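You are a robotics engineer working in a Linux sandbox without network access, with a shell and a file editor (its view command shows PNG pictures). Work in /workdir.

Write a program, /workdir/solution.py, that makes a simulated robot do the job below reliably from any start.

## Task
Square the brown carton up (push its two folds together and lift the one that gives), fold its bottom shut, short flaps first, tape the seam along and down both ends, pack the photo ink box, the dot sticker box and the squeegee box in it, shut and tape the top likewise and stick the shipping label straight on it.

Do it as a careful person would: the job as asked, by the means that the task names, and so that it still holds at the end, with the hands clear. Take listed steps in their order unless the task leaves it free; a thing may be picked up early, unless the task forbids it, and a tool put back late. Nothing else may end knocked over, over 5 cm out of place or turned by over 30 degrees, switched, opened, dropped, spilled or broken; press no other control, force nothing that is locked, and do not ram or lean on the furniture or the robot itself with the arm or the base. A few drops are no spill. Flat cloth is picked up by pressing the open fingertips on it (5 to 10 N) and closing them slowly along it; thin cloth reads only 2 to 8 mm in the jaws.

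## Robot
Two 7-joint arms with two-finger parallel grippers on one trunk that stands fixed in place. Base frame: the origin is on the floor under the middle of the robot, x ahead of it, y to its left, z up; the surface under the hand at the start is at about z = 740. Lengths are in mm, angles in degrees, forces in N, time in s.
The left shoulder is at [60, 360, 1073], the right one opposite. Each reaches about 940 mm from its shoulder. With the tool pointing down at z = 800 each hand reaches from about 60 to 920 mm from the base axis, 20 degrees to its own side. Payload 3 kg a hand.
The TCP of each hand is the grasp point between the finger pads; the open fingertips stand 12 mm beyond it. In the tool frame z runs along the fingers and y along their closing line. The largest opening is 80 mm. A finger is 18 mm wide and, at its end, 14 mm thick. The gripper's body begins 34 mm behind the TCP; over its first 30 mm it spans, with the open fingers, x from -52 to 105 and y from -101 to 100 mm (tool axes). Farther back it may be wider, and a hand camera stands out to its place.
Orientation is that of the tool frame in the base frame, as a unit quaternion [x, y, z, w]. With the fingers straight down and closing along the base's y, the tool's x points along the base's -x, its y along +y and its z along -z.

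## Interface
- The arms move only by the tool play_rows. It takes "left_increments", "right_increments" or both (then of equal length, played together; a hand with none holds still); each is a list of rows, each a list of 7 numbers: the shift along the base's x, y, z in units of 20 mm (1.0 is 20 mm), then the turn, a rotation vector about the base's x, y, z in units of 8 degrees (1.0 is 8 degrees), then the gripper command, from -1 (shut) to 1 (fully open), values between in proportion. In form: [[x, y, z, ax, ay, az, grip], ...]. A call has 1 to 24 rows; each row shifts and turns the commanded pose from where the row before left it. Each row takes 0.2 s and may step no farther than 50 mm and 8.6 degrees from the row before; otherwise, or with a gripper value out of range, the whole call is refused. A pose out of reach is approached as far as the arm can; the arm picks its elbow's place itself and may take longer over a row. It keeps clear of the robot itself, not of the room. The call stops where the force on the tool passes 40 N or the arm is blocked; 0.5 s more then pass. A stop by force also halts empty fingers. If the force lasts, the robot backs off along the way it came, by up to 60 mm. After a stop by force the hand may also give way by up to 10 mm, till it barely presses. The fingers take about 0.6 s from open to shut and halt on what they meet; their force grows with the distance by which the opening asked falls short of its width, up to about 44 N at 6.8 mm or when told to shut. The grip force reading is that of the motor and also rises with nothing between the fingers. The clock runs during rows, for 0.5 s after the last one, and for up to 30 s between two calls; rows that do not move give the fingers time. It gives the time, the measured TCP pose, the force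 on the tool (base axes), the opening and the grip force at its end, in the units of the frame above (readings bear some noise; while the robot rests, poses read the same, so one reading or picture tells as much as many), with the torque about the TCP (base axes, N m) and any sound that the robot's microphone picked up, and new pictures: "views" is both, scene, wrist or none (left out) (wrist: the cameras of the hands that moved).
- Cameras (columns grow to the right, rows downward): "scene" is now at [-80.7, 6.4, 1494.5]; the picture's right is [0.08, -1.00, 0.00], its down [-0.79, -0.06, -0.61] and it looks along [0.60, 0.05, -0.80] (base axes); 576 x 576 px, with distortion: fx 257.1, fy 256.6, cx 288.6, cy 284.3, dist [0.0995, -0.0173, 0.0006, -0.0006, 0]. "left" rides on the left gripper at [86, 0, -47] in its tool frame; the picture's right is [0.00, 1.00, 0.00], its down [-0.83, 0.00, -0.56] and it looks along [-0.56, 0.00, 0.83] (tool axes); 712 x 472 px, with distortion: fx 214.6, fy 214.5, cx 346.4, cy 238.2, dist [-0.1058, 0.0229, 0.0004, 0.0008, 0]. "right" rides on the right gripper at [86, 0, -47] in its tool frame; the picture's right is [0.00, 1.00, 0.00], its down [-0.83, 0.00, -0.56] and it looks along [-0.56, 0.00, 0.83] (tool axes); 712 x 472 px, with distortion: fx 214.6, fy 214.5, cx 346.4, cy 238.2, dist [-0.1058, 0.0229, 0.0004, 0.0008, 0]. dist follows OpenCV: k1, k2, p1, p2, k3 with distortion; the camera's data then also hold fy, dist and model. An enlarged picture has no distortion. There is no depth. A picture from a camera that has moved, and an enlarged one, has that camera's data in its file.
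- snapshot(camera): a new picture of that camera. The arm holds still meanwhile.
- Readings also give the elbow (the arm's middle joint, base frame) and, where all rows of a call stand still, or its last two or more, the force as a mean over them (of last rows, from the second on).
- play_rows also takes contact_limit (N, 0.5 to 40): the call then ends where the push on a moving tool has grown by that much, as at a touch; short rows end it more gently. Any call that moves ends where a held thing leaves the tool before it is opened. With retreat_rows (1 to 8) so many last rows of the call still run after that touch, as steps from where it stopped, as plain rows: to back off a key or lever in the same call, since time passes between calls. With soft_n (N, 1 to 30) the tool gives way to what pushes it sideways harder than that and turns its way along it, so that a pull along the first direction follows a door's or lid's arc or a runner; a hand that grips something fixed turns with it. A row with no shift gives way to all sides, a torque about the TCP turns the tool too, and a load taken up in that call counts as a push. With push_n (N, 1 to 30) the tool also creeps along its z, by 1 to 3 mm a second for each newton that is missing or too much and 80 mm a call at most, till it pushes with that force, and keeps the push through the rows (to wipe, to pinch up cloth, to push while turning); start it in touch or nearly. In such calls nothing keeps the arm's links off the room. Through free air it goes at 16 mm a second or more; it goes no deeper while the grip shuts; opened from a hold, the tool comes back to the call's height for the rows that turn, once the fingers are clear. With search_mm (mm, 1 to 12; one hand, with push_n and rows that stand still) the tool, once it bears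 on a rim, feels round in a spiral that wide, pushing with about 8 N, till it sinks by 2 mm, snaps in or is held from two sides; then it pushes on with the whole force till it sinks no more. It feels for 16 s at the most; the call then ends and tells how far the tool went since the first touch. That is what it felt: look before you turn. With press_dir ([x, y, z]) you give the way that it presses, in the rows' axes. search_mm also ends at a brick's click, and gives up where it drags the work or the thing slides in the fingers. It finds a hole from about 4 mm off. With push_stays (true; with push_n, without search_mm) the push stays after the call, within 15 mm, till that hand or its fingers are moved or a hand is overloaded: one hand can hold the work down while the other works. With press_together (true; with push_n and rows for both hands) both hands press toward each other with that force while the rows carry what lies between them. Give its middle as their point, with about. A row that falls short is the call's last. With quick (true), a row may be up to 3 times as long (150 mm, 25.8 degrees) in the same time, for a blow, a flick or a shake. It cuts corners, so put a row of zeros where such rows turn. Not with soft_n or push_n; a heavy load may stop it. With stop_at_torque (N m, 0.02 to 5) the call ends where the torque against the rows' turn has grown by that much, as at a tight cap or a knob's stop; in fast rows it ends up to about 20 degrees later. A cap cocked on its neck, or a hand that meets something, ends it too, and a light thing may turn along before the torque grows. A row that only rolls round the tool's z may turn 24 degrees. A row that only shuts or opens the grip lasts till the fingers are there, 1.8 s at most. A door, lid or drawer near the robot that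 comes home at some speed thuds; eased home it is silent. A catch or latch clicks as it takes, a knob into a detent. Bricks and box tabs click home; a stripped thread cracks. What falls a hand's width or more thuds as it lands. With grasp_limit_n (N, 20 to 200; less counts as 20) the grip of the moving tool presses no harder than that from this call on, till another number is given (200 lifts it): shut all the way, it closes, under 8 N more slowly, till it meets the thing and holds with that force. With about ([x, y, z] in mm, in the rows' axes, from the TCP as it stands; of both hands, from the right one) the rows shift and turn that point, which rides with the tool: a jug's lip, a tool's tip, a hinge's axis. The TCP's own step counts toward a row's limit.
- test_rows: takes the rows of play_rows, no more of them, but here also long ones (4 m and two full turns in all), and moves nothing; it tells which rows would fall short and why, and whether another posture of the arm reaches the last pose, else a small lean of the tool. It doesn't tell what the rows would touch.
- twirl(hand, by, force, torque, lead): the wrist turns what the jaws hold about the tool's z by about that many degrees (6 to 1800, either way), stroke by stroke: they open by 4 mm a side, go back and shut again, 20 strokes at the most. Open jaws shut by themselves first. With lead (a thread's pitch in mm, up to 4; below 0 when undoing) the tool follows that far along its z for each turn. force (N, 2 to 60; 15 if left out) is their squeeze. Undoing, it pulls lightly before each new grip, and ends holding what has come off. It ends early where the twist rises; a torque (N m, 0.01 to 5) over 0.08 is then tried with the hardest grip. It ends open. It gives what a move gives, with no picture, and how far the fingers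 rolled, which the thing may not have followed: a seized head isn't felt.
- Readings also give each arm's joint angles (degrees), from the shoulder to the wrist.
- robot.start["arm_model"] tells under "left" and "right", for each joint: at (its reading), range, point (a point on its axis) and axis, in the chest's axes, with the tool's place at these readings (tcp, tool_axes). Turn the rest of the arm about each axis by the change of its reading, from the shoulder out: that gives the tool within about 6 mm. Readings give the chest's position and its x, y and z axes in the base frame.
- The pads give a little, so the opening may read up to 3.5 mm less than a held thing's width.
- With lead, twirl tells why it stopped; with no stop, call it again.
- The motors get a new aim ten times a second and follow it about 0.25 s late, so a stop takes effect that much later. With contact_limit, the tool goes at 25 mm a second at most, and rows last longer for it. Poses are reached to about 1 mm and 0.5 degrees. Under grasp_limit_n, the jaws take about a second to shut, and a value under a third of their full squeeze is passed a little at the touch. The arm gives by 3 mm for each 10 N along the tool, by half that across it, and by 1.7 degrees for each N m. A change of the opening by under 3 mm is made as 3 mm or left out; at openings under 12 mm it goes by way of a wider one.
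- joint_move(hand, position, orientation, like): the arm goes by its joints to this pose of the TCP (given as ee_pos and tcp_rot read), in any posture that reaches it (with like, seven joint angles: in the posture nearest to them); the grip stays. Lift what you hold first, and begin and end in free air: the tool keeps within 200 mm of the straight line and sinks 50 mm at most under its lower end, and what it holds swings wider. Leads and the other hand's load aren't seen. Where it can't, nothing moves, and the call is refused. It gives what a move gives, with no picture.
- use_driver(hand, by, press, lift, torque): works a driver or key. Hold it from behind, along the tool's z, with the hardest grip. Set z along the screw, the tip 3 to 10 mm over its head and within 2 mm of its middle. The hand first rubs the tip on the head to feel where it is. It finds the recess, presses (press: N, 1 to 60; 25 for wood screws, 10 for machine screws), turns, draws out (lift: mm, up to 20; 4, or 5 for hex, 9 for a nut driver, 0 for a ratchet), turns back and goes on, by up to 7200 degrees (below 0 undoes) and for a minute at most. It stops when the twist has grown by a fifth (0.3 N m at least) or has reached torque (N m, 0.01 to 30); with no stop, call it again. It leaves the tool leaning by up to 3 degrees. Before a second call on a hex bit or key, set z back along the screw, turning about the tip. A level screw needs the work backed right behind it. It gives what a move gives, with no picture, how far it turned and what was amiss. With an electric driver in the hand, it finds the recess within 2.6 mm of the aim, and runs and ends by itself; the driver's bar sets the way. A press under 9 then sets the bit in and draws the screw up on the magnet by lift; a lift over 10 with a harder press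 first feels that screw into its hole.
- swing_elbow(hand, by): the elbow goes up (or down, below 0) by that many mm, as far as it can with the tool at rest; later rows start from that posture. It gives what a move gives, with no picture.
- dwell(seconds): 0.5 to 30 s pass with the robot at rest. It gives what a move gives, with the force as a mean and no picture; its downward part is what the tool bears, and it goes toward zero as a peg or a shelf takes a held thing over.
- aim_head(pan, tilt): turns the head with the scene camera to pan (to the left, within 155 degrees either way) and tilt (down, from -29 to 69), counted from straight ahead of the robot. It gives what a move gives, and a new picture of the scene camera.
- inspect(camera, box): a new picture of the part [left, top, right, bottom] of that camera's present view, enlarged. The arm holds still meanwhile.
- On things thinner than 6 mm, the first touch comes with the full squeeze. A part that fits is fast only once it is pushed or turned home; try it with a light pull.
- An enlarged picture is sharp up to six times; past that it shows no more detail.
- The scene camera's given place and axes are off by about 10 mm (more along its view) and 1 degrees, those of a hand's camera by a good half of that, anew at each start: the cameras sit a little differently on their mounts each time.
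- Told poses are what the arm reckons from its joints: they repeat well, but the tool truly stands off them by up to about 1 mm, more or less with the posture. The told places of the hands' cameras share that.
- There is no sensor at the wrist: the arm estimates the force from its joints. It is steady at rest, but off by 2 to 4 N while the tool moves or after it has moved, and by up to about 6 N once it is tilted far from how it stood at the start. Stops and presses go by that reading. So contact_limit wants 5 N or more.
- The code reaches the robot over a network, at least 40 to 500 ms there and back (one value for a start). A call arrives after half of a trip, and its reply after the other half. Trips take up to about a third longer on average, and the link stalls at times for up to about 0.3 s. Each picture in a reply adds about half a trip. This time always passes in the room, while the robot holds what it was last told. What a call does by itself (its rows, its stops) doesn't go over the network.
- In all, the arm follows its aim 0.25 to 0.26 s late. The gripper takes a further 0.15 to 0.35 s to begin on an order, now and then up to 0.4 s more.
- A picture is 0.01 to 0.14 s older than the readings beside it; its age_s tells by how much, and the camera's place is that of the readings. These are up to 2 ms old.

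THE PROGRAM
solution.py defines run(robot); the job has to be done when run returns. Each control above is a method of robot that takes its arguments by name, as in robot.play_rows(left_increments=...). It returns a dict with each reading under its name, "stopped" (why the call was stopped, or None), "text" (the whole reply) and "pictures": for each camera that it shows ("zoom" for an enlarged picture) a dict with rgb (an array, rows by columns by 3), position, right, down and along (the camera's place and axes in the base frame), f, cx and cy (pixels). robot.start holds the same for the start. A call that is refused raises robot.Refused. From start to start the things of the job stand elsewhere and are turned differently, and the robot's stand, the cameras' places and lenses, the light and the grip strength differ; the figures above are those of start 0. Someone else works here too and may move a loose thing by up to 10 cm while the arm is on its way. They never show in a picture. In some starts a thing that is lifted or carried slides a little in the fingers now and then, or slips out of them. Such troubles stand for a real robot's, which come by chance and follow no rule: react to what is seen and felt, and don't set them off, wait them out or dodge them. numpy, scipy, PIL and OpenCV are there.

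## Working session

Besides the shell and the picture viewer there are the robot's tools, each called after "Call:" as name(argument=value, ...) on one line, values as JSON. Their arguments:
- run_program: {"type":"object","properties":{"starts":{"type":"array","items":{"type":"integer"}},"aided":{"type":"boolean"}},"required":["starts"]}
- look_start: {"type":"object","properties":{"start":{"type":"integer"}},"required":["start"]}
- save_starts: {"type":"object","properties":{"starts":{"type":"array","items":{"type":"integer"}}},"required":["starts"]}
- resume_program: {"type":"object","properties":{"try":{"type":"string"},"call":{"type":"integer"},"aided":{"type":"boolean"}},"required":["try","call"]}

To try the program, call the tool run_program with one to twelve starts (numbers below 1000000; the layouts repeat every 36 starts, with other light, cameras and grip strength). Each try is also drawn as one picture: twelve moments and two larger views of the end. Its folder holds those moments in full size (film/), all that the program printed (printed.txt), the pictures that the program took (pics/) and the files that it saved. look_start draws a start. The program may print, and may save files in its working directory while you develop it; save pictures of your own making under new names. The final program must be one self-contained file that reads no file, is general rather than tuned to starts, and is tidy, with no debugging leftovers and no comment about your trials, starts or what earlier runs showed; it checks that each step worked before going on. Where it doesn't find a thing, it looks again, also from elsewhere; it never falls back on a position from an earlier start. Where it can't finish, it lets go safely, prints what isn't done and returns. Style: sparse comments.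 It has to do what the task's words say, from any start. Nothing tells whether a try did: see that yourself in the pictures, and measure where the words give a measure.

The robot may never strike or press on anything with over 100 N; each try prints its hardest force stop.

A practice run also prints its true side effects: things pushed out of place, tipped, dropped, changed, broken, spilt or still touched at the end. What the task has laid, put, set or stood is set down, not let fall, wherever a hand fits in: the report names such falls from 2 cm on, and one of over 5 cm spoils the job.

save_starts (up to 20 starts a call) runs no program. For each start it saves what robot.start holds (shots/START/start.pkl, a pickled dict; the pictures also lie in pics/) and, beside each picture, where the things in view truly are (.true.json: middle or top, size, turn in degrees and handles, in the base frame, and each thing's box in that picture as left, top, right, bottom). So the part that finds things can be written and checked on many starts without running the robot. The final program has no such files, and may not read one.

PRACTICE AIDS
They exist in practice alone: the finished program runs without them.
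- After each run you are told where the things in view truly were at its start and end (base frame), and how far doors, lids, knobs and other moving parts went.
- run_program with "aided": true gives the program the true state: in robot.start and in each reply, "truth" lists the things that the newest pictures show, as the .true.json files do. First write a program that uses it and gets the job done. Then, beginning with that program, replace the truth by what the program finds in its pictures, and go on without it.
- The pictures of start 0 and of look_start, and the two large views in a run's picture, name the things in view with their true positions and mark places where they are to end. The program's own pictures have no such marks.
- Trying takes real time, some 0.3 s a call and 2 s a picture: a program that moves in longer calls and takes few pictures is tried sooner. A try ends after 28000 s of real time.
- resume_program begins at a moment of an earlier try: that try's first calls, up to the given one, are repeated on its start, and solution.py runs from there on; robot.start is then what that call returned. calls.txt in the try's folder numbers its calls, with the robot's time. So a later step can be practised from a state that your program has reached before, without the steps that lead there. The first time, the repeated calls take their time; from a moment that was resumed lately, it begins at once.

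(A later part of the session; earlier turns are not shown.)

```bash
cd /workdir && cat src/50_tape.py src/60_pack.py src/70_label.py src/90_run.py
```

```text
    def gun_holds(self,*guns):
        """Paths for sliding the gun by the end of its handle through these places, the roomiest first."""
        found=[]
        for along,tilt,roll in itertools.product((-30,-42),(25,35,45),(0,-8,-15,-22)):
            how=along,tilt,False,roll,29-roll/3; holds=[gun.grasp(*how) for gun in guns]; spare=self.bot.spare(right_only(holds))
            if spare>6 and hand_points(holds[0])[:,2].min()>TABLE+5: found.append((min(spare,25)+roll/2+along/4,how))
        return [how for _,how in sorted(found,reverse=True)]
    def move_gun(self,goal):
        gun=self.gun; bot=self.bot; holds=self.gun_holds(gun,goal); expect(holds,'the tape gun is out of reach')
        def path():
            a,b=gun.grasp(*holds[0]),goal.grasp(*holds[0])
            return right_only([shifted(a,-60*a[1][:,2]),a,shifted(b,0,0),shifted(b,-60*b[1][:,2])])
        self.hover(gun,path); steps=path()
        bot.go(steps[1],step=15); bot.grip('right',0); expect(bot.width('right')>15,'the handle is not in the fingers')
        bot.go(steps[2],step=12); bot.grip('right',60); bot.go(steps[3])
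        gun.middle,gun.yaw=goal.middle,goal.yaw; self.look(gun)
    def take_gun(self):
        bot=self.bot; gun=self.gun; self.look(gun)
        if bot.arm['right'].spare(gun.grasp())<12:
            nearer=(gun.like(middle=gun.middle-(self.along*0.5+self.back*0.87)*pull) for pull in range(10,400,10))
            self.move_gun(next(g for g in nearer if bot.arm['right'].spare(g.grasp())>25))
        def path():
            grasp=gun.grasp(); back=heading(gun.yaw)
            return right_only([shifted(grasp,Z*60-back*15),shifted(grasp,Z*30),grasp,shifted(grasp,Z*30,0),shifted(grasp,Z*280-back*120,0)])
        self.hover(gun,path); steps=path()
        bot.go(steps[1]); bot.go(steps[2],step=15); bot.grip('right',0)
        expect(19<bot.width('right')<26,'the handle is not in the fingers')
        self.hold_gun(Gun.GRIP); bot.go(steps[3],step=4); bot.go(steps[4],step=30)
    def hold_gun(self,grip):
        self.grip=grip
        self.bot.arm['right'].load=(np.array([Gun.ROLL,Gun.ROLLER])-grip[0])@grip[1] if grip else Arm.EMPTY
    def roll(self,*keys):
        """Rolls through keys of (run, pitch, press[, drag])."""
        poses=[]
        for a,b in zip(keys,keys[1:]):
            n=int(max(abs(b[0]-a[0])/(3.5 if 108<abs(a[0]+b[0])/2<129 else 9),abs(b[1]-a[1])/5))+1
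            poses+=[roller_hand(self.carton,self.grip,*(vec(*a)+(vec(*b)-a)*i/n)) for i in range(1,n+1)]
        self.bot.play(right_only(poses))
    def tape(self):
        """One strip: up the right end, along the seam and down the left end, where it is torn off."""
        bot=self.bot; k=self.carton
        def gun(*where): return dict(right=gun_hand(k,self.grip,*where))
        bot.ready(tape_steps(k,self.grip),self.ceiling)
        self.hold_gun(self.eye.gun_grip(self))
        bot.go(gun(-150,20,98)); bot.go(gun(-135,-55,100),hold=2); hanging=bot.force('right')[2]; bot.heard=''
        self.roll((-181,100,-6,0),(-180,100,0,0),(-179.5,100,3,0),(-179,100,6,0))
        self.roll((-179,100,6),(-128.5,100,6))
        self.roll((-128.5,100,6),(-118,90,6),(-108.5,80,12),(-100,80,15))
        for _ in range(4):
            lack=15-(bot.force('right')[2]-hanging)
            if abs(lack)<3: break
            self.grip=self.grip[0]+vec(0.25*lack,0,0),self.grip[1]; bot.go(dict(right=roller_hand(k,self.grip,-100,80,15)),hold=2)
        self.roll((-100,80,15),(-40,80,15))
        bot.go(dict(left=straddle_hand(k,25))); bot.go(dict(left=beside_hand(k,20))); bot.go(dict(left=beside_hand(k,-8)),step=8)
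        self.roll((-40,80,15),(60,79,15),(100,77,14),(108.5,76,11))
        corner=[(119,9,75),(124,9,73),(130,11,68),(135,13,60),(136,10,52),(135,6,44),(134,2,38),(132,-2,34),(128,-3,34),(124,-3,34),(120,-3,34),(117,-3,34),(114.5,-3,34)]
        bot.play([gun(*p) for p in corner])
        self.roll((138,34,7),(180,34,7))
        for where in ((140,-45,40),(195,-10,55),(170,70,75),(0,90,85)): bot.go(gun(*where),swing=6)
        bot.go(dict(left=beside_hand(k,25))); bot.go(dict(left=shifted(beside_hand(k,100),k.left*130)))
    def park_gun(self):
        bot=self.bot; axes=spin(self.gun.yaw)
        rest=self.gun.middle+Z*29+axes@self.grip[0],axes@self.grip[1],0; over=shifted(rest,Z*110-axes[:,0]*40)
        bot.ready(right_only([shifted(rest,Z*250-axes[:,0]*120),over,rest]),self.ceiling)
        bot.go(dict(right=over)); bot.go(dict(right=shifted(rest,Z*40)),step=25); bot.go(dict(right=rest),step=8,contact_limit=8)
        bot.grip('right',60); self.hold_gun(None); bot.go(dict(right=shifted(over,0,60)))
    def check_tape(self):
        k=self.carton
        self.bot.ready([both(lambda h:camera_hand(k.at(108*SIDE[h],0,-30),-k.left*SIDE[h],50,230))],self.ceiling)
        self.look(k); self.eye.taped(self)
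    def return_gun(self):
        gun,home=self.gun,self.gun_home; self.look(gun)
        if gun.near(home,15,8): return
        goals=(home.like(middle=home.middle+(gun.middle-home.middle)*x) for x in np.linspace(0,1,11))
        self.move_gun(next((goal for goal in goals if self.gun_holds(gun,goal)),home))
        expect(gun.near(home,45,25),'the tape gun is not back in its place')

    def flip(self):
        """Clamps the carton by its ends and turns it over onto the packing place."""
        k=self.carton; bot=self.bot; goal=self.packing_place()
        def yaw(): return k.yaw+(k.skew-90)/2
        def before(squeeze): return clamp_hands(k.middle+Z*100,yaw(),0,46,squeeze)
        def after(squeeze,z=0): return clamp_hands(goal.middle+Z*(85+z),goal.yaw,180,-36,squeeze)
        def carry(mid,mid_yaw,way):
            steps=[clamp_hands(k.middle+(mid-k.middle)*x*x+Z*(100+110*x),yaw()+(mid_yaw-yaw())*x,0,46-10*x,6) for x in ease(10)]
            steps+=[clamp_hands(mid+Z*210,mid_yaw,way*180*x,36-66*x,6) for x in ease(27)]
            return steps+[clamp_hands(goal.middle+(mid-goal.middle)*x*x+Z*(94+116*x),goal.yaw+(mid_yaw-goal.yaw)*x,180,6*x-36,6) for x in 1-ease(11)]
        def path(how): return [before(-20),before(0)]+carry(*how)[::3]+[after(0),after(-40,120)]
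        mids=[(k.middle+goal.middle)/2+vec(x,0,0) for x in (0,-50)]
        ways=[(mid,self.outward(mid)+a,way) for a,way in ((-37,1),(-25,1),(-50,1),(-37,-1),(-25,-1),(-12,1),(-12,-1)) for mid in mids]
        how=bot.best(((path(how),how) for how in ways),self.ceiling)[1]
        self.hover(k,lambda:path(how))
        bot.go(before(0),step=10); bot.go(before(6),step=3); bot.play(carry(*how))
        bot.go(after(4),step=3); bot.go(after(-5),step=5); bot.go(after(-30,30)); bot.go(after(-40,120))
        self.carton=goal; self.look(goal)

    def flare(self):
        """Bends all four top flaps outward, opposite ones together, so that a hand gets down to the floor."""
        k=self.carton; bot=self.bot
        for long in (0,1):
            def hands(*args): return flare_hands(k,long,*args)
            pair=slice(2*long,2*long+2)
            if k.flaps[pair].max()<-45: continue
            self.hover(k,lambda:[hands(-12,40),hands(-12),hands(60),hands(118),hands(43,100)])
            bot.go(hands(-12),step=25)
            bot.play([hands(a) for a in 130*ease(14)-12]); bot.play([hands(a) for a in 118-75*ease(7)]); bot.go(hands(43,100))
            k.flaps[pair]=-62
        bot.go(dict(left=shifted(bot.aim['left'],k.left*150+Z*30))); bot.ready([dict(left=ASIDE['left'])],self.ceiling); self.look(k)
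        expect(k.flaps.max()<-45,'a top flap still stands')

    def slide(self):
        """Clamps the upright carton and slides it to the taping place."""
        k=self.carton; bot=self.bot; goal=self.taping_place('upright',k.flaps)
        def hands(x,squeeze,z=0): return clamp_hands(k.middle+(goal.middle-k.middle)*x+Z*(70+z),k.yaw+(goal.yaw-k.yaw)*x,180,-46,squeeze)
        if k.near(goal,20,5): return
        self.hover(k,lambda:[hands(0,-20),hands(0,0),hands(1,0),hands(1,-30,130)])
        bot.go(hands(0,0),step=10); bot.go(hands(0,4),step=3); bot.go(hands(1,4),step=20); bot.go(hands(1,-5),step=5); bot.go(hands(1,-30,130))
        k.middle,k.yaw=goal.middle,goal.yaw; self.look(k)

    def way_out(self,grasp,things,away):
        """The direction out of a grasp that has the most room, and that room."""
        ways=[]; floor=hand_points(grasp)[-len(PALM):,2].min()-TABLE
        for slant in (0*Z,unit(away)*0.5,-grasp[1][:,2]*(1,1,0)):
            gap=clearance([shifted(grasp,(Z+slant)*z) for z in (0,30,60,90,120)],things)
            ways.append((min(gap,floor,12),Z+slant))
            if gap>=12 or gap<0 and clearance([grasp],things)<0: break
        return max(ways,key=lambda way:way[0])
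    def grasps(self,h,block,hows,k,things,room=4,spare=10):
        """(room, how, way out) for those ways of taking a box that fit, given as (turn, tilt, offset, roll, camera low)."""
        found=[]; things=things+k.plates()+self.bot.room
        for how in hows:
            grasp=block_hand(block,*how); reach=self.bot.arm[h].spare(grasp)
            if reach>spare:
                gap,out=self.way_out(grasp,things,block.middle-k.middle)
                if gap>room: found.append((gap+min(reach,25)/2-how[1]/20-abs(how[2])/10-abs(how[3])/3,how,out))
        return sorted(found,key=lambda x:-x[0])
    def packing_grasps(self,block,k,things,*margins):
        turns=range(0,360,90 if block.size[0]<65 else 180)
        return self.grasps('right',block,[(a,tilt,offset,0,False) for a in turns for tilt,offset in ((14,5),(22,12))],k,things,*margins)
    def moving_grasps(self,block,things):
        hows=list(itertools.product((0,180),(0,15,30,42),(0,-20,20) if block.size[0]>65 else (0,),(0,-10,10),(False,True)))
        return sorted(((*found,h) for h in HANDS for found in self.grasps(h,block,hows,self.carton,things)),key=lambda x:-x[0])
    def pick(self,h,block,how,out,onward):
        def path():
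            grasp=block_hand(block,*how)
            return [{h:pose} for pose in (shifted(grasp,out*70),shifted(grasp,out*35),grasp,shifted(grasp,out*110,0))]
        bot=self.bot; was=block.like(); bot.approach(path()+onward,self.ceiling); self.look(block)
        expect(block.near(was),f'the {block.name} has moved'); steps=path()
        bot.go(steps[0]); bot.go(steps[1]); bot.go(steps[2],step=15); bot.grip(h,0)
        expect(abs(bot.width(h)-block.size[1 if how[0]%180==0 else 0])<6,f'the {block.name} is not in the fingers')
        bot.go(steps[3],step=30)
    def set_down(self,h,pose):
        bot=self.bot; bot.go({h:shifted(pose,Z*35)},step=30); bot.go({h:shifted(pose,-Z*2)},step=10,contact_limit=7)
        expect(bot.pose(h)[0][2]-pose[0][2]<18,'something is in the way of the box')
        bot.grip(h,min(80,bot.width(h)+14)); bot.go({h:shifted(bot.aim[h],Z*60)},step=20)

    def rake(self,block):
        """Pushes a box that the hands can't get round to where they can."""
        bot=self.bot; things=self.others(block); fixed=things+self.carton.plates()+bot.room; choices=[]
        for angle,tilt,pull in itertools.product(block.yaw+np.arange(0,360,45),(0,12,25,38),(50,90)):
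            toward=heading(angle); behind=((block.outline()-block.middle)@toward).max()+(block.size[2]-7)*np.tan(np.radians(tilt))+13
            poses=[tip(block.middle+toward*x+Z*z,lean(toward,tilt),30) for x,z in ((behind,70),(behind,35),(behind,7),(behind-pull-12,7),(behind-pull-6,70))]
            there=block.like(middle=block.middle-toward*pull); reach,h=max((bot.spare([{h:p} for p in poses]),h) for h in HANDS)
            gap=min([clearance(poses,fixed)+8]+[box.distance(there.outline()).min() for box in fixed])
            if reach>6 and gap>4: choices.append((min(gap,12)+min(reach,20)/2+pull/20+5*abs(cos(2*(angle-block.yaw))),h,poses,there))
        for _,h,poses,there in sorted(choices,key=lambda c:-c[0]):
            if not self.moving_grasps(there,things): continue
            plan=bot.plan([{**ASIDE,h:poses[0]}]+[{h:p} for p in poses[1:]],self.ceiling); was=block.like()
            if plan.score<3: continue
            bot.enter(plan); self.look(block); expect(block.near(was,6,6),f'the {block.name} has moved')
            for pose,step in zip(poses,(40,30,10,10,20)): bot.go({h:shifted(pose,block.middle-was.middle)},step=step)
            block.middle=there.middle
            return self.look(block)
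        raise Trouble(f'the {block.name} is out of reach')
    def spots(self,block,k):
        """Places near a box from which it can be packed into this carton, clear of the work on the carton."""
        things=self.others(block); feet=np.vstack([c.outline() for c in (k,self.carton,self.taping_place('upright'))])
        places=[self.place(along,back) for along in range(50,531,20) for back in range(60,421,20)]
        for middle,angle in itertools.product(sorted(places,key=lambda p:norm(p-block.middle)),(90,65,115)):
            there=block.like(middle=middle,yaw=k.yaw+angle)
            if there.box().distance(feet).min()<42 or min(box.distance(there.outline()).min() for box in things)<30: continue
            if self.packing_grasps(there,k,things,10,28): yield there
    def restage(self,block,k):
        """Brings a box to a place from which it can be packed, with either hand."""
        bot=self.bot; things=self.others(block); grasps=self.moving_grasps(block,things)
        if not grasps: return self.rake(block)
        spots=list(itertools.islice(self.spots(block,k),0,24,4)); things+=self.carton.plates()+bot.room
        def choices():
            for (_,how,out,h),there,half_turn in itertools.product(grasps[:10],spots,(0,180)):
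                put=shifted(block_hand(there,how[0]+half_turn,how[1],how[2],0,how[4]),0,0); grasp=block_hand(block,*how)
                onward=[{h:p} for p in (bot.raised(h,grasp,self.ceiling),bot.raised(h,put,self.ceiling),put)]
                if bot.arm[h].spare(put)>10 and clearance([shifted(put,Z*z,80) for z in (0,50,100)],things)>5:
                    yield [{**ASIDE,h:shifted(grasp,out*70)},{h:grasp}]+onward,(h,how,out,onward,there)
        plan,choice=bot.best(itertools.islice(choices(),24),self.ceiling)
        if not plan or plan.score<3: return self.rake(block)
        h,how,out,onward,there=choice; bot.ready([{OTHER[h]:ASIDE[OTHER[h]]}],self.ceiling); self.pick(h,block,how,out,onward)
        bot.go({h:shifted(onward[0][h],0,0)}); bot.go(onward[1],step=35); self.set_down(h,onward[2][h]); bot.go({h:shifted(onward[1][h],0,80)})
        block.middle,block.yaw=there.middle,there.yaw; self.look(block)
    def tidy(self):
        """While the carton is still flat, moves those boxes that could not be packed from where they lie."""
        for _ in range(7):
            k=self.packing_place().like(flaps=vec(*[-62]*4))
            awkward=[b for b in map(self.blocks.get,ITEMS) if not self.packing_grasps(b,k,self.others(b),6,16)]
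            if not awkward: return
            self.restage(awkward[-1],k)

    def pack(self,name):
        """The ink box goes to the left end, tipped so that the hand stays in the middle; the others are stacked beside it."""
        k=self.carton; bot=self.bot; block=self.blocks[name]; below=self.packed.get('dot sticker box')
        along,roll,base=(60,24,2*CARD) if name=='photo ink box' else (0,0,CARD+(below.size[2] if below else 0))
        def put(how):
            width,height=block.size[1:]; tipped=turn(k.far,roll); R=tipped@lean(k.far,how[1],False)
            middle=k.middle+k.left*along+Z*(base+width/2*sin(roll)+height/2*cos(roll))
            return middle+tipped@(Z*(height/2-14)+k.far*how[2])-12*R[:,2],R,0
        def choices():
            grasps=self.packing_grasps(block,k,self.others(block))
            for through,(_,how,out) in itertools.product((True,False),grasps):
                grasp=block_hand(block,*how); onward=right_only([shifted(grasp,out*110+Z*60,0),shifted(put(how),Z*170),put(how)]*through)
                yield right_only([shifted(grasp,out*70),grasp])+onward,(how,out,onward)
        for _ in range(3):
            bot.ready([dict(left=ASIDE['left'])],self.ceiling); self.look(block)
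            plan,choice=bot.best(choices(),self.ceiling)
            if plan and plan.score>3: break
            self.restage(block,k)
        else: raise Trouble(f'the {name} is out of reach')
        how=choice[0]; self.pick('right',block,*choice)
        bot.approach(right_only([shifted(put(how),Z*170),put(how)]),self.ceiling+10); self.look(k)
        bot.go(dict(right=shifted(put(how),Z*150))); self.set_down('right',put(how)); bot.go(dict(right=shifted(put(how),Z*170,80)))
        block.middle,block.yaw,block.base=k.middle+k.left*(along+9*bool(roll)),k.yaw+90+how[0]%180,base
        self.packed[name]=self.blocks.pop(name); self.eye.packed(self,block)

    def label(self):
        """Peels the label off the feeder by its free end, lays it along the near top flap, far end first, and presses it down."""
        k=self.carton; bot=self.bot; feeder=self.blocks['feeder']; self.look(feeder)
        def pinch(point,toward,pitch,side,opening):
            z=toward*cos(pitch)-Z*sin(pitch)
            return dict(left=(point-12*z,frame(z,side*np.cross(Z,toward)),opening))
        def fetch(side,x,z,opening=0):
            toward=heading(feeder.yaw+90)
            return pinch(feeder.middle+toward*(x-82)+Z*(LABEL_HEIGHT+z),toward,40,side,opening)
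        def lay(side,along,z,pitch=45,opening=0): return pinch(k.at(along,-36,z),-k.left,pitch,side,opening)
        def press(along,z): return dict(right=tip(k.at(along,-36,z),lean(k.left,25),30))
        def path(side):
            carry=[fetch(side,16,0),fetch(side,-40,170),lay(side,60,130),lay(side,39,12),press(-45,0),lay(side,160,120),press(48,0)]
            return [{**fetch(side,-20,0,40),**press(-120,120)}]+carry
        side=bot.best([(path(side),side) for side in (1,-1)],self.ceiling)[1]
        self.hover(feeder,lambda:path(side))
        bot.go(fetch(side,16,0,40),step=10); bot.go(fetch(side,16,5),hold=3)
        for x,z in ((12,12),(4,24),(-6,42),(-25,72)): bot.go(fetch(side,x,z),step=8)
        bot.go(fetch(side,-40,170),step=20); bot.go(lay(side,60,130),step=30,swing=6)
        self.look(k); self.eye.label(self,'held')
        for where in ((20,100,40),(8,78,40),(14,66,40),(26,45,40),(36,25,42),(39,14,45)): bot.go(lay(side,*where),step=8)
        def dab(along):
            bot.go(press(along,12)); bot.go(press(along,-2.5),step=6)
        dab(-45); bot.go(press(-45,12)); dab(-18)
        bot.go(lay(side,39,22,45,16),hold=2); bot.go(lay(side,80,24,45,16),step=6); bot.go(lay(side,160,120,45,16))
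        for last,along in ((-18,4),(4,26),(26,48)): bot.go(press(last,12)); dab(along)
        bot.go(press(48,20)); bot.go(press(-60,110)); self.look(k); self.eye.label(self,'done')

PAR=dict(dy=-19,py=-5)
```

```bash
cd /workdir && cat dev/harness.py dev/build.py dev/sim.py dev/ed.py dev/looks.py
```

```text
import json,pickle,time,copy,traceback
T00=time.time()
LAYOUTS=json.load(open('/workdir/dev/layouts.json'))
def note(*a):
    with open('dev.txt','a') as f: print(*a,file=f)
def rr(v,n=0): return np.round(np.asarray(v,float),n).tolist() if n else np.round(np.asarray(v,float)).astype(int).tolist()
def things(r):
    t=r.get('truth',[]); t=t['things'] if isinstance(t,dict) else t
    return {x['name']:x for x in t}
class Count:
    def __init__(s,r,n): s.r=r; s.n=n; s.start=r.start; s.Refused=r.Refused; s.truth={}; s.fresh={}
    def __getattr__(s,k):
        f=getattr(s.r,k)
        def g(**kw):
            try: x=f(**kw)
            except s.Refused as e: note(s.n,k,'REFUSED',e); raise
            s.n+=1; s.fresh.update(things(x) if x.get('pictures') else {})
            if 'left_ee_pos' in x:
                hs=[h for h in HANDS if h+'_increments' in kw or kw.get('hand')==h]
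                who=[q.name+':%d'%q.lineno for q in traceback.extract_stack() if q.name in STAGE_NAMES][-1:]
                note(s.n,k[:4],'t%.0f'%x['t'],*who,*['%s%s e%s F%s M%s w%.1f q%s'%(h[0],rr(x[h+'_ee_pos']),rr(x[h+'_ee_pos']-(vec(*kw['position']) if 'position' in kw else s.bot.aim[h][0]),1),rr(x[h+'_wrist_force']),rr(x[h+'_torque'],2),x[h+'_grip_width'],rr(x[h+'_joint angles'])) for h in hs],x.get('heard',''),x['stopped'] or '')
            return x
        return g
def true_carton(T,k):
    """Best effort reading of the truth into a copy of the carton."""
    k=copy.deepcopy(k); g=lambda n:T.get('brown carton '+n); c=T.get('brown carton')
    if g('left wall'): k.skew=g('left wall')['now']
    elif g('back wall'): k.skew=180-g('back wall')['now']
    sk=k.skew
    if c: k.yaw+=wrap(c['yaw']-k.yaw,180)
    u,v=-k.left,k.far
    if k.stance=='lying':
        if c: k.middle=on_table(c['centre'])
        return k
    sg=1 if k.stance=='inverted' else -1
    if sg<0: k.skew=180-sk
    side=75*(u*cos(k.skew)+v*sin(k.skew))+1.75*v; est=[]
    if c: est.append(on_table(c['centre'])+sg*side)
    if g('back wall'): est.append(on_table(g('back wall')['centre'])-sg*side)
    if est: k.middle=np.mean(est,0)
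    end='bottom' if sg>0 else 'top'
    for i,n in enumerate(('left','right','back','front') if sg>0 else ('left','right','front','back')):
        if g('%s %s flap'%(n,end)): k.flaps[i]=g('%s %s flap'%(n,end))['now']
    return k
def say(k): return '%s %s yaw%.1f sk%.0f %s'%(k.stance[:3],rr(k.middle[:2],1),k.yaw,k.skew,rr(k.flaps))
class TruthEye:
    def __init__(s,bot): s.bot=bot; s.scene=None
    def shoot(s,tag,P,half,hands=HANDS,guess=None):
        r=s.bot.robot; r.fresh={}; pics={}
        if s.scene is None: s.scene={a:v for a,v in r.snapshot(camera='scene')['pictures']['scene'].items() if a!='rgb'}
        if half:
            u,v=project(s.scene,P); m=half*s.scene['f']/norm(P-s.scene['position'])
            pics['zoom']=r.inspect(camera='scene',box=[int(u-m),int(v-m),int(u+m),int(v+m)])['pictures']['zoom']
        for h in hands: pics[h]=r.snapshot(camera=h)['pictures'][h]
        pickle.dump(dict(tag=tag,pics=pics,truth=r.fresh,guess=guess,last={a:v for a,v in s.bot.last.items() if a not in('pictures','truth')}),open('look%03d.pkl'%r.n,'wb'))
        return r.fresh
    def survey(s,job):
        T=things(s.bot.robot.start); f=T['label feeder']['centre'][:2]+T['squeegee box']['centre'][:2]; bot=s.bot; r=bot.robot
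        L=min(LAYOUTS,key=lambda l:norm(vec(*l['feeder'][:2],*l['squeegee'][:2])-f)); fill(job,L)
        bot.ready([ASIDE],1000); s.shoot('aside',job.place(300,220),400); s.shoot('aside gun',job.gun.middle+vec(50,80,20),260,())
        for h,angles in (('left',(-80,5)),('right',(95,10))):
            for a in angles:
                try: bot.ready([{h:camera_hand(job.place(280 if h=='left' else 330,170),heading(a),20,330)}],950); s.shoot('survey',None,0,(h,))
                except Trouble as t: note('   TROUBLE survey',h,a,t)
            bot.ready([{h:ASIDE[h]}],950)
    def find(s,job,x):
        guess=dict(copy.deepcopy(x.__dict__)); who=traceback.extract_stack()[-3:-1][0]; who=[q.name for q in traceback.extract_stack() if q.name in STAGE_NAMES][-1:]
        if isinstance(x,Carton):
            T=s.shoot('carton %s'%who,x.middle+Z*90,280,guess=guess); t=true_carton(T,x); note('   carton',say(t),'| moved',rr(t.middle[:2]-x.middle[:2]),rr(t.yaw-x.yaw),'tilt',T.get('brown carton',{}).get('tilt')); x.__dict__.update(t.__dict__)
        elif isinstance(x,Gun):
            t=s.shoot('gun %s'%who,x.middle+heading(x.yaw)*90+Z*30,240,('right',),guess).get('red tape gun')
            if t: note('   gun moved',rr(on_table(t['handles'][0])-x.middle),rr(t['yaw']-x.yaw),t['tilt']); x.yaw=t['yaw']; x.middle=on_table(t['handles'][0])
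        else:
            t=s.shoot('block %s'%who,x.middle+Z*20,200,guess=guess).get('label feeder' if x.name=='feeder' else x.name)
            if t: note('  ',x.name,'moved',rr(on_table(t['centre'])-x.middle),rr(wrap(t['yaw']-x.yaw,180)),t['size'],t['tilt'],t['foot_top_z']); x.middle=on_table(t['centre']); x.yaw+=wrap(t['yaw']-x.yaw,180)
    def gun_grip(s,job):
        p,R,_=s.bot.pose('right'); t=s.shoot('held gun',p-Z*110,200,()).get('red tape gun')
        if not t: note('   held gun unseen'); return job.grip
        A=R@Gun.GRIP[1].T; h=(vec(*t['handles'][0])-p)@A; c=(vec(*t['centre'])-p)@A; a=np.degrees(np.arctan2(c[2]-h[2],c[0]-h[0]))
        note('   held gun handle',rr(h,1),'centre',rr(c,1),'angle %.1f'%a); Q=turn(vec(0,1,0),-a*(abs(a)>2))
        return Q.T@(-h*(1,0,1)),Q.T@Gun.GRIP[1]
    def packed(s,job,b): note('   packed',s.shoot('packed',s.bot.pose('right')[0]-Z*150,200,('right',),dict(b.__dict__)).get(b.name))
    def taped(s,job): note('   heard',s.bot.heard)
    def label(s,job,tag):
        k=job.carton; t=s.shoot('label',k.at(0,0,30),150).get('shipping label')
        note('   label',tag,t and (rr((vec(*t['centre'])-k.at(0,0))@np.column_stack([k.left,k.far,Z])),'yaw',t['yaw'],rr(k.yaw),'tilt',t['tilt'],rr(vec(*t['foot_top_z'])-TABLE-k.top)))
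def fill(job,L):
    job.corner=vec(*L['corner']); job.along,job.back=heading(-45),heading(45); job.carton=Carton(L['carton'],L['carton'][2])
    for n,a in zip(SIZES,('ink','dot','squeegee','feeder')): job.blocks[n]=Block(n,L[a],L[a][2])
    job.gun=Gun(job.corner+vec(622,-399,0),50); job.gun_home=copy.deepcopy(job.gun); job.furnish()
STEPS=['drag','tidy','open_up','stand','square','fold_short','fold_long','take_gun','tape','park_gun','check_tape','flip','flare','pack_all','fold_short','slide','fold_long','take_gun','tape','park_gun','check_tape','return_gun','label']
STAGE_NAMES=set(STEPS)|{'pack','pick','move_gun','restage','roll','rake','set_down'}
def pack_all(job):
    for name in ITEMS:
        if name in job.packed: continue
        for i in range(3):
            try: job.pack(name); break
            except Trouble as t:
                note('   TROUBLE',t); print('trouble',name,t)
                if i==2: raise
                job.bot.grip('right',80); job.bot.ready([ASIDE],job.ceiling); job.look(job.carton)
Job.pack_all=pack_all
def project(pic,P):
    P=np.asarray(P,float); d=P-np.array(pic['position']); w=d@np.array(pic['along'])
    x,y=d@np.array(pic['right'])/w,d@np.array(pic['down'])/w
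    k1,k2=pic.get('dist',np.zeros(5))[:2]; r=x*x+y*y; g=1+k1*r+k2*r*r
    return np.stack([pic['f']*x*g+pic['cx'],pic['f']*y*g+pic['cy']],-1)
def thaw(v):
    if isinstance(v,dict) and '_c' in v: c=globals()[v['_c']]; o=c.__new__(c); o.__dict__.update({a:b for a,b in v.items() if a!='_c'}); return o
    return {a:thaw(b) for a,b in v.items()} if isinstance(v,dict) else v
def dev_run(robot,resume=None,upto=99,then=None):
    """resume: (run folder, number of the last step done)"""
    S=pickle.load(open('/workdir/runs/%s/step%02d.pkl'%resume,'rb')) if resume else None
    start=pickle.load(open('/workdir/shots/0/start.pkl','rb')) if resume else robot.start
    r=Count(robot,S['n'] if S else 0)
    if 'left_ee_pos' not in r.start: r.start=r.dwell(seconds=0.5)
    bot=r.bot=Bot(r,start); job=Job(bot,TruthEye(bot))
    enter=bot.enter
    def loud(plan): plan and note('   plan %.0f'%plan.score,plan.order,*['%s:%s%.0f'%(h[0],'g' if w.glide else 'j' if h in plan.entry else '-',w.score) for h,w in plan.ways.items()]); enter(plan)
    bot.enter=loud
    if S:
        job.__dict__.update(thaw(S['job'])); bot.aim=S['aim']; bot.arm['right'].load=S.get('load',bot.arm['right'].load); job.eye.__dict__.update(S['eye']); job.furnish()
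    else: job.eye.survey(job)
    def freeze(v):
        if isinstance(v,(Carton,Gun,Block)): return dict(v.__dict__,_c=type(v).__name__)
        return {a:freeze(b) for a,b in v.items()} if isinstance(v,dict) else v
    for i,name in enumerate(STEPS):
        if resume and i<=resume[1] or i>upto: continue
        try:
            try: getattr(job,name)()
            except Trouble as t:
                if name not in('tidy','drag','take_gun') or job.grip: raise
                note('   TROUBLE',t); print('trouble',name,t); bot.go(both(lambda h:shifted(bot.aim[h],0,80 if h=='right' or name!='take_gun' else None))); getattr(job,name)()
        except Exception as e:
            print('ABORT',i,name,repr(e),[(q.name,q.lineno) for q in traceback.extract_tb(e.__traceback__)][1:]); job.look(job.carton); break
        pickle.dump(dict(n=r.n,aim=bot.aim,load=bot.arm['right'].load,job=freeze({a:v for a,v in job.__dict__.items() if a not in('bot','eye')}),eye={a:v for a,v in job.eye.__dict__.items() if a!='bot'}),open('step%02d.pkl'%i,'wb'))
        note('==',i,name,'call',r.n,'real %.0f'%(time.time()-T00),say(job.carton))
    if then: then(job)
    print('last step',i,'t',bot.last['t'],'real %.0f'%(time.time()-T00))
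import sys,glob,py_compile
src=''.join(open(f).read() for f in sorted(glob.glob('/workdir/src/*.py')))+open('/workdir/dev/harness.py').read()+''.join(open('/workdir/dev/'+f).read() for f in sys.argv[2:])
open('/workdir/solution.py','w').write(src+'\ndef run(robot): dev_run(robot,%s)\n'%(sys.argv[1] if len(sys.argv)>1 else ''))
py_compile.compile('/workdir/solution.py',doraise=True); print('built')
import glob,sys,os
exec(compile(''.join(open(f).read() for f in sorted(glob.glob('/workdir/src/*.py')))+open('/workdir/dev/harness.py').read(),'all','exec'))
np.set_printoptions(precision=1,suppress=True,linewidth=200)
class Fake:
    class Refused(Exception): pass
    def __init__(s,n):
        s.start=pickle.load(open('/workdir/shots/%d/start.pkl'%n,'rb')); s.arm={h:Arm(s.start['arm_model'][h],np.array(s.start['chest position']),SIDE[h]) for h in HANDS}
        s.q={h:np.array(s.start[h+'_joint angles'])[None] for h in HANDS}; s.g={h:80 for h in HANDS}; s.t=0
        s.cmd={h:[x[0] for x in s.arm[h].forward(s.q[h])[:2]] for h in HANDS}; s.start=dict(s.start,**s.read()); s.job=None; s.reset()
    def reset(s): s.mg=99; s.gap=99; s.err=0; s.near=(99,''); s.jm=0; s.scores=[]
    def read(s):
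        o={'t':s.t,'stopped':None,'text':''}
        for h in HANDS: o.update({h+'_ee_pos':list(s.cmd[h][0]),h+'_tcp_rot':list(Rotation.from_matrix(s.cmd[h][1]).as_quat()),h+'_wrist_force':[0,0,0],h+'_grip_width':s.g[h],h+'_joint angles':list(s.q[h][0])})
        return o
    def play_rows(s,**kw):
        rows={h:np.array(kw[h+'_increments']) for h in HANDS if h+'_increments' in kw}; n=len(next(iter(rows.values())))
        for i in range(n):
            for h in rows:
                r=rows[h][i]; assert norm(r[:3])<=2.5 and norm(r[3:6])<=8.6/8,'step %s'%r
                p,R=s.cmd[h]; s.cmd[h]=p+r[:3]*20,Rotation.from_rotvec(np.radians(r[3:6]*8)).as_matrix()@R; s.g[h]=(r[6]+1)*40
                s.q[h],e,st=s.arm[h].solve(s.cmd[h],s.q[h],3); s.err=max(s.err,e[0]); s.mg=min(s.mg,s.arm[h].comfort(s.q[h],st)[0])
                if (i%2 or i==n-1) and s.cmd[h][0][2]<960:
                    P=hand_points((*s.cmd[h],s.g[h])); s.near=min(s.near,(P[-len(PALM):,2].min()-TABLE,h[0]+'table'))
                    for b in s.job.blocks.values():
                        if b.name!=s.skip and norm(b.middle-s.cmd[h][0])<260: s.near=min(s.near,(b.box().distance(P).min(),h[0]+b.name[:3]))
                    if s.skip!='gun' and h=='right': s.near=min(s.near,(min(b.distance(P).min() for b in s.job.gun.boxes()),'gun'))
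            s.t+=0.2
            if i%2 or i==n-1: s.gap=min(s.gap,apart(*[s.arm[h].balls(s.arm[h].forward(s.q[h])) for h in HANDS])*1.5+10)
        s.t+=0.8; return s.read()
    def joint_move(s,hand,position,orientation,like):
        s.q[hand]=np.array(like)[None]; s.cmd[hand]=vec(*position),Rotation.from_quat(orientation).as_matrix(); s.t+=4; s.jm+=1; return s.read()
class Blind:
    def __getattr__(s,k): return lambda *a,**kw:None
def fake(n,steps=None,verbose=True):
    r=Fake(n); bot=Bot(r,r.start); job=r.job=Job(bot,Blind()); fill(job,LAYOUTS[n%36]); out=[]
    enter=bot.enter
    def loud(plan):
        r.scores.append('%.0f'%plan.score+('' if plan.score>=2.5 else '(%.0f,%.0f)'%tuple(w.score for w in plan.ways.values()))); plan.score=max(plan.score,0); enter(plan)
    bot.enter=loud; pick=job.pick; restage=job.restage; rake=job.rake
    def picking(h,block,*a): r.skip=block.name; pick(h,block,*a)
    def restaging(block,k): r.scores.append('(re:'+block.name[:3]); restage(block,k)
    def raking(block): r.scores.append('(rake'); r.skip=block.name; rake(block)
    job.pick=picking; job.restage=restaging; job.rake=raking; job.eye.gun_grip=lambda job:job.grip
    globals()['expect']=lambda c,why:c or 'fingers' in why or r.scores.append('(FAIL '+why)
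    for name in steps or STEPS:
        r.reset(); r.skip='gun' if 'gun' in name or name=='tape' else None; t0=time.time()
        try: getattr(job,name)()
        except Exception as e: out.append('%s ABORT %r'%(name,e)); verbose and traceback.print_exc(); break
        bad=r.mg<4 or r.gap<10 or r.err>5 or r.near[0]<(-2 if name=='open_up' else 3) or any('(' in x and x!='2(' and not(name=='flare' and x[:2]=='2(') for x in r.scores)
        line='%s[%s m%.0f g%.0f e%.0f %s%.0f j%d]'%(name,' '.join(r.scores),r.mg,r.gap,r.err,r.near[1],r.near[0],r.jm)
        if verbose: print('%s t%.0f cpu%.1f'%(line,r.t,time.time()-t0),rr(r.q['left'][0]),rr(r.q['right'][0]))
        if bad: out.append(line)
        if name in ('drag','stand','square','flip','slide') and os.environ.get('AT'): d=job.carton.middle-job.corner; out.append('%s%d,%d,%d'%(name[:2],d@job.along,d@job.back,job.carton.yaw))
    return out,job
def setup(n):
    r=Fake(n); bot=Bot(r,r.start); job=r.job=Job(bot,Blind()); fill(job,LAYOUTS[n]); r.skip=None; return job,bot
def revive(run,step,look=None):
    S=pickle.load(open('/workdir/runs/%s/step%02d.pkl'%(run,step),'rb')); job,bot=setup(0); r=bot.robot
    L=pickle.load(open('/workdir/runs/%s/look%03d.pkl'%(run,look or S['n']),'rb'))['last']
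    job.__dict__.update(thaw(S['job'])); job.furnish(); bot.arm['right'].load=S['load']
    for h in HANDS: r.q[h]=np.array(L[h+'_joint angles'])[None]; r.cmd[h]=[x[0] for x in r.arm[h].forward(r.q[h])[:2]]; r.g[h]=L[h+'_grip_width']
    bot.last=r.read(); bot.aim={h:bot.pose(h) for h in HANDS}; return job,bot
def limits(bot,h,poses,q=None):
    arm=bot.arm[h]
    if q is None:
        Q=arm.postures(poses[0],bot.joints(h)); _,sc,tr=arm.follow(poses,Q); q=Q[np.minimum(sc,bot.free(tr)).argmax()]
    q=q[None]; w={}
    for i,p in enumerate(poses):
        q,e,st=arm.solve(p,q,2); el=st[2][0,3]; m=np.minimum(q-arm.low,arm.high-q)[0]
        for k,v in [('q%d'%(j+1),m[j]) for j in range(7)]+[('elz',(el[2]-930)/5),('pole',(norm(el[:2]-(-110,0))-160)/3),('room',bot.free(arm.balls(st)[:,None])[0]),('err',99 if e[0]<5 else -50)]:
            w[k]=min(w.get(k,(999,)),(v,i))
    return ' '.join('%s:%.0f@%d%%'%(k,v,100*i/len(poses)) for k,(v,i) in sorted(w.items(),key=lambda x:x[1])[:3] if v<25)
NAMES='l3 l3 l3 l4 l4 l4 l5 l5 l5b l5b l6 l6 l7 l7 l7 h h h h cam blk'.split()
def pair(a,b):
    d=(norm(a[:,:,None]-b[:,None])-Arm.RADII[:,None]-Arm.RADII)[:,:-4,:-4]; i,j,k=np.unravel_index(d.argmin(),d.shape)
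    return '%.0f@%d%%:%s-%s'%(d.min(),100*i/len(a),NAMES[j],NAMES[k])
PAR.update(eval('dict(%s)'%os.environ.get('PAR','')))
if __name__=='__main__' and 'LIB' not in globals():
    if len(sys.argv)==2: fake(int(sys.argv[1]))
    else:
        from multiprocessing import Pool
        ns=list(range(36)) if sys.argv[1]=='all' else [int(a) for a in sys.argv[1].split(',')]
        def one(n): return fake(n,STEPS[:int(sys.argv[2])+1],False)[0]
        for n,o in zip(ns,Pool(2).map(one,ns,1)): print(n,rr(LAYOUTS[n]['corner'][:2]),*o)
def sub(f,a,b,n=None):
    import glob
    f=glob.glob('/workdir/src/%s*'%f)[0] if f[0].isdigit() else '/workdir/'+f
    s=open(f).read(); assert a in s,(f,a); open(f,'w').write(s.replace(a,b))
def between(f,a,b,new):
    import glob
    f=glob.glob('/workdir/src/%s*'%f)[0] if f[0].isdigit() else '/workdir/'+f
    s=open(f).read(); i=s.index(a); j=s.index(b,i+1) if b else len(s); open(f,'w').write(s[:i]+new+s[j:])
import sys,glob,pickle
from PIL import Image,ImageDraw
# looks.py run cols width spec...   spec = 123:zoom | 123:left
run=sys.argv[1]; cols=int(sys.argv[2]); w=int(sys.argv[3]); ims=[]
for s in sys.argv[4:]:
    n,c=s.split(':'); r=run
    if '/' in n: r,n=n.split('/')
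    d=pickle.load(open(glob.glob('/workdir/runs/%s/look%03d.pkl'%(r,int(n)))[0],'rb'))
    for cam in c.split(','):
        im=Image.fromarray(d['pics'][cam]['rgb']); im=im.resize((w,int(im.height*w/im.width)),Image.LANCZOS); ImageDraw.Draw(im).text((3,3),s+' '+d['tag'],fill=(255,255,0)); ims.append(im)
rows=[ims[i:i+cols] for i in range(0,len(ims),cols)]; H=[max(i.height for i in r) for r in rows]; W=Image.new('RGB',(cols*w,sum(H))); y=0
for r,h in zip(rows,H):
    for j,i in enumerate(r): W.paste(i,(j*w,y))
    y+=h
W.save('/workdir/pics/m.png'); print(W.size)
```

```bash
cd /workdir && grep -n "" runs/067_start3/dev.txt | tail -32 | cut -c1-260; echo; tail -22 runs/067_start27/dev.txt | cut -c1-260
```

```text
22:24 play t37 r[480, -520, 1061] e[0.2, 0.2, 0.7] F[2, 3, 0] M[-0.19, 0.48, -0.15] w79.9 q[6, -22, -28, 143, -4, 50, -44]  
23:   plan 20 None l:g21 r:g22
24:25 play t42 drag:536 l[597, 34, 878] e[-0.5, -0.1, -0.6] F[-1, 1, 1] M[-0.16, -0.12, 0.0] w0.0 q[26, 26, 4, 115, 5, 33, -42] r[686, -184, 877] e[1.0, -0.3, 0.4] F[-1, 0, -1] M[0.0, -0.07, 0.1] w0.0 q[27, 32, -12, 104, 9, 45, 78]  
25:   carton lyi [618.0, -17.0] yaw-68.0 sk2 [0, 0, 0, 0] | moved [0, 0] 0 tilt 0
26:29 play t44 drag:536 l[596, 34, 790] e[-0.9, 0.0, 0.2] F[-1, 1, 1] M[-0.1, -0.1, -0.05] w0.0 q[28, 37, 3, 113, 7, 24, -44] r[686, -184, 790] e[0.8, -0.0, 0.1] F[2, 1, 0] M[-0.09, 0.33, 0.09] w0.0 q[25, 41, -10, 103, 11, 36, 77]  
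27:30 play t46 drag:537 l[597, 34, 762] e[-0.6, 0.0, 2.2] F[-1, 3, 6] M[-0.13, 0.03, -0.11] w0.0 q[28, 40, 4, 112, 7, 22, -44] r[686, -184, 765] e[1.1, -0.4, 4.6] F[-3, 0, 9] M[0.12, 0.17, 0.18] w0.0 q[25, 44, -9, 102, 12, 34, 76]  
28:31 play t49 drag:537 l[542, -47, 762] e[0.6, 0.4, 2.5] F[3, 2, 3] M[-0.15, 0.23, -0.13] w0.0 q[44, 40, -3, 112, 10, 19, -18] r[692, -229, 764] e[2.0, 1.6, 4.5] F[1, 6, 5] M[-0.03, 0.27, 0.09] w0.0 q[18, 44, -6, 103, 8, 33, 57]  
29:32 play t50 drag:537 l[541, -47, 830] e[-0.6, 0.3, -0.3] F[0, 3, 1] M[-0.29, -0.01, -0.1] w0.0 q[45, 32, -4, 115, 8, 26, -17] r[690, -231, 831] e[0.9, -0.4, 0.6] F[2, 0, -2] M[0.02, 0.18, -0.06] w0.0 q[19, 36, -7, 106, 7, 39, 58]  
30:   carton lyi [577.0, -89.0] yaw-51.0 sk2 [0, 0, 0, 0] | moved [1, 1] 0 tilt 0
31:== 0 drag call 35 real 94 lyi [577.0, -89.0] yaw-51.0 sk2 [0, 0, 0, 0]
32:   plan 20 ('left', 'right') l:-25 r:g22
33:36 play t59 restage:807 r[690, -231, 878] e[0.9, -1.1, 0.5] F[3, 1, -2] M[-0.03, 0.36, -0.07] w0.0 q[19, 30, -8, 106, 6, 44, 59]  
34:37 play t62 restage:807 r[481, -521, 1060] e[1.2, -1.0, 0.2] F[3, 2, -1] M[-0.23, 0.39, -0.09] w79.7 q[-1, -21, -22, 143, 0, 50, -47]  
35:38 play t62 restage:807 r[482, -521, 1060] e[1.5, -0.6, 0.1] F[2, 2, -1] M[-0.26, 0.37, -0.11] w79.7 q[-1, -21, -21, 143, 0, 50, -46]  
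36:   plan 20 ('left', 'right') l:g21 r:-25
37:39 play t65 pick:758 l[541, -47, 878] e[-0.6, 0.3, 0.2] F[-1, 2, 0] M[-0.15, -0.09, -0.2] w0.0 q[45, 26, -5, 116, 7, 31, -16]  
38:40 play t69 pick:758 l[840, 36, 880] e[-1.5, 0.7, 0.1] F[0, -1, -1] M[0.22, -0.3, 0.13] w79.9 q[29, 57, -9, 71, -42, 21, -111]  
39:   squeegee box moved [0, 0, 0] 0 [90.0, 54.0, 24.0] 0 [740.0, 764.0]
40:44 play t71 pick:760 l[842, 36, 828] e[-0.5, 0.7, -0.6] F[0, 1, 0] M[0.05, -0.1, 0.18] w79.9 q[30, 63, -11, 67, -43, 19, -108]  
41:45 play t73 pick:760 l[841, 36, 794] e[-0.9, 1.0, 0.2] F[-1, 0, 0] M[0.17, -0.18, 0.17] w79.9 q[30, 68, -12, 64, -43, 18, -106]  
42:46 play t74 pick:760 l[842, 29, 776] e[-0.4, -5.7, 16.9] F[-2, -4, 22] M[1.11, -0.1, 0.27] w79.4 q[31, 72, -13, 60, -43, 19, -105]  
43:47 play t77 pick:760 l[841, 35, 759] e[-0.8, 0.2, -0.2] F[1, 0, -2] M[0.05, -0.23, 0.19] w0.0 q[30, 73, -12, 59, -43, 18, -106]  
44:   TROUBLE the squeegee box is not in the fingers
45:48 play t78 l[841, 35, 759] e[-0.9, 0.2, -0.2] F[0, 1, -2] M[-0.04, -0.23, 0.1] w79.9 q[30, 73, -12, 59, -43, 18, -106] r[481, -521, 1060] e[1.2, -0.8, 0.1] F[2, 2, -1] M[-0.1, 0.33, 0.01] w79.7 q[-1, -21, -21, 143, 0, 50, -46]  
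46:   plan 20 ('left', 'right') l:-25 r:g25
47:49 play t84 restage:807 r[481, -521, 1060] e[1.2, -0.8, 0.1] F[2, 2, -1] M[-0.11, 0.34, 0.0] w79.7 q[-1, -21, -21, 143, 0, 50, -46]  
48:50 play t84 restage:807 r[481, -521, 1060] e[1.2, -0.8, 0.1] F[2, 2, -1] M[-0.11, 0.33, 0.01] w79.7 q[-1, -21, -21, 143, 0, 50, -46]  
49:   plan 20 ('left', 'right') l:g21 r:-25
50:51 play t87 pick:758 l[841, 35, 880] e[-0.8, 0.2, 0.4] F[0, -1, -2] M[0.28, -0.23, 0.15] w79.9 q[30, 57, -10, 71, -40, 21, -112]  
51:52 play t88 pick:758 l[841, 36, 880] e[-0.7, 0.5, -0.1] F[0, -1, -2] M[0.27, -0.24, 0.15] w79.9 q[30, 57, -10, 71, -40, 21, -112]  
52:   squeegee box moved [-52, 82, 0] 1 [90.0, 54.0, 24.0] 0 [740.0, 764.0]
53:   carton lyi [577.0, -89.0] yaw-51.0 sk2 [0, 0, 0, 0] | moved [0, 0] 0 tilt 0

146 play t198 tape:663 r[642, -263, 1134] e[-0.5, 0.1, 3.7] F[1, 0, 5] M[0.02, -0.3, 0.05] w22.0 q[-89, 47, 96, 130, -107, 14, -132]  
147 play t199 tape:663 r[642, -262, 1134] e[-0.4, 0.5, 4.7] F[0, 0, 8] M[-0.03, -0.27, 0.02] w22.0 q[-88, 47, 96, 130, -107, 14, -132]  
148 play t201 roll:649 r[613, -210, 1134] e[-0.8, 0.2, 4.7] F[1, -1, 10] M[-0.41, -0.16, -0.05] w22.0 q[-88, 46, 102, 134, -112, 20, -122] rip 
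149 play t202 tape:665 l[574, -125, 959] e[-0.3, 1.0, 0.2] F[2, 1, 0] M[-0.34, 0.02, -0.06] w69.9 q[-22, 66, 73, 102, -28, 37, -60]  
150 play t204 tape:665 l[634, -109, 954] e[-0.6, 1.0, 0.1] F[0, 0, -1] M[-0.39, 0.03, -0.07] w0.0 q[-11, 72, 72, 73, -27, 68, -81]  
151 play t206 tape:665 l[635, -109, 933] e[-0.4, 1.1, 7.3] F[-2, 3, 15] M[-0.47, 0.05, -0.07] w0.0 q[-10, 73, 70, 74, -27, 66, -82]  
152 play t210 roll:649 r[536, -68, 1130] e[1.4, -0.1, 0.9] F[-2, 1, -4] M[0.44, 0.05, 0.05] w22.0 q[-78, 40, 113, 139, -113, 36, -104] rip, rip, rip 
153 play t214 tape:668 r[471, 48, 1055] e[-0.7, 1.7, 0.1] F[-5, 7, -6] M[0.77, 0.3, -0.15] w22.6 q[-60, 1, 115, 136, -107, 52, -104] rip 
154 play t215 roll:649 r[472, 46, 1014] e[-0.3, 1.3, 1.1] F[-2, 6, -5] M[0.95, 0.36, -0.03] w22.9 q[-62, -10, 115, 135, -107, 45, -95] rip 
155 play t217 tape:670 r[466, 56, 1027] e[-0.0, 0.4, -0.3] F[0, 2, -6] M[0.16, 0.03, -0.18] w22.9 q[-60, -7, 114, 135, -106, 45, -95]  
156 play t219 tape:670 r[461, 65, 1090] e[0.4, 0.1, -0.0] F[0, 2, -7] M[0.22, -0.14, -0.16] w22.6 q[-62, 11, 117, 134, -104, 47, -100]  
157 play t220 tape:670 r[506, -15, 1189] e[0.9, 0.1, 0.1] F[-1, 1, -7] M[0.16, -0.03, -0.1] w22.0 q[-75, 38, 122, 136, -101, 43, -110] snap 
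158 play t223 tape:670 r[604, -195, 1208] e[-0.2, -0.5, -0.8] F[-1, 1, -8] M[0.08, -0.07, -0.14] w22.0 q[-87, 56, 112, 133, -95, 30, -134]  
159 play t224 tape:671 l[636, -109, 959] e[0.5, 1.0, -0.1] F[1, 1, 2] M[-0.16, -0.04, -0.03] w0.0 q[-11, 72, 73, 73, -28, 68, -80]  
160 play t226 tape:671 l[572, 4, 1033] e[-0.2, 0.4, -0.4] F[0, 2, 1] M[-0.43, -0.22, 0.17] w0.0 q[-38, 62, 85, 102, -24, 67, -78]  
== 8 tape call 160 real 495 inv [597.5, -180.0] yaw-61.0 sk87 [90, 90, 90, 90]
   plan 16 ('left', 'right') l:-25 r:j16
161 join t230 park_gun:675 r[810, -521, 1020] e[0.3, -0.6, -0.0] F[0, 2, -6] M[-0.54, 0.19, -0.02] w22.0 q[-54, 50, 54, 78, -14, 54, -60]  
162 join t231 park_gun:675 r[811, -520, 1019] e[0.8, -0.4, -0.3] F[1, 1, -6] M[-0.32, 0.14, 0.04] w22.0 q[-47, 45, 43, 78, -1, 53, -67]  
163 play t232 park_gun:675 r[809, -519, 1020] e[-0.7, 0.8, 0.1] F[2, 0, -6] M[-0.24, 0.22, 0.09] w22.0 q[-48, 44, 43, 79, -1, 53, -67]  
164 play t234 park_gun:676 r[861, -458, 880] e[-0.2, 0.5, 0.3] F[1, -1, -2] M[0.09, -0.12, 0.1] w0.0 q[-34, 61, 36, 69, -5, 43, -65]  stopped in row 6 (right hand): the held thing left the tool; the commanded pose is now the measured one
   carton inv [598.0, -181.0] yaw-61.0 sk87 [90, 90, 90, 90] | moved [0, -1] 0 tilt 90
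```

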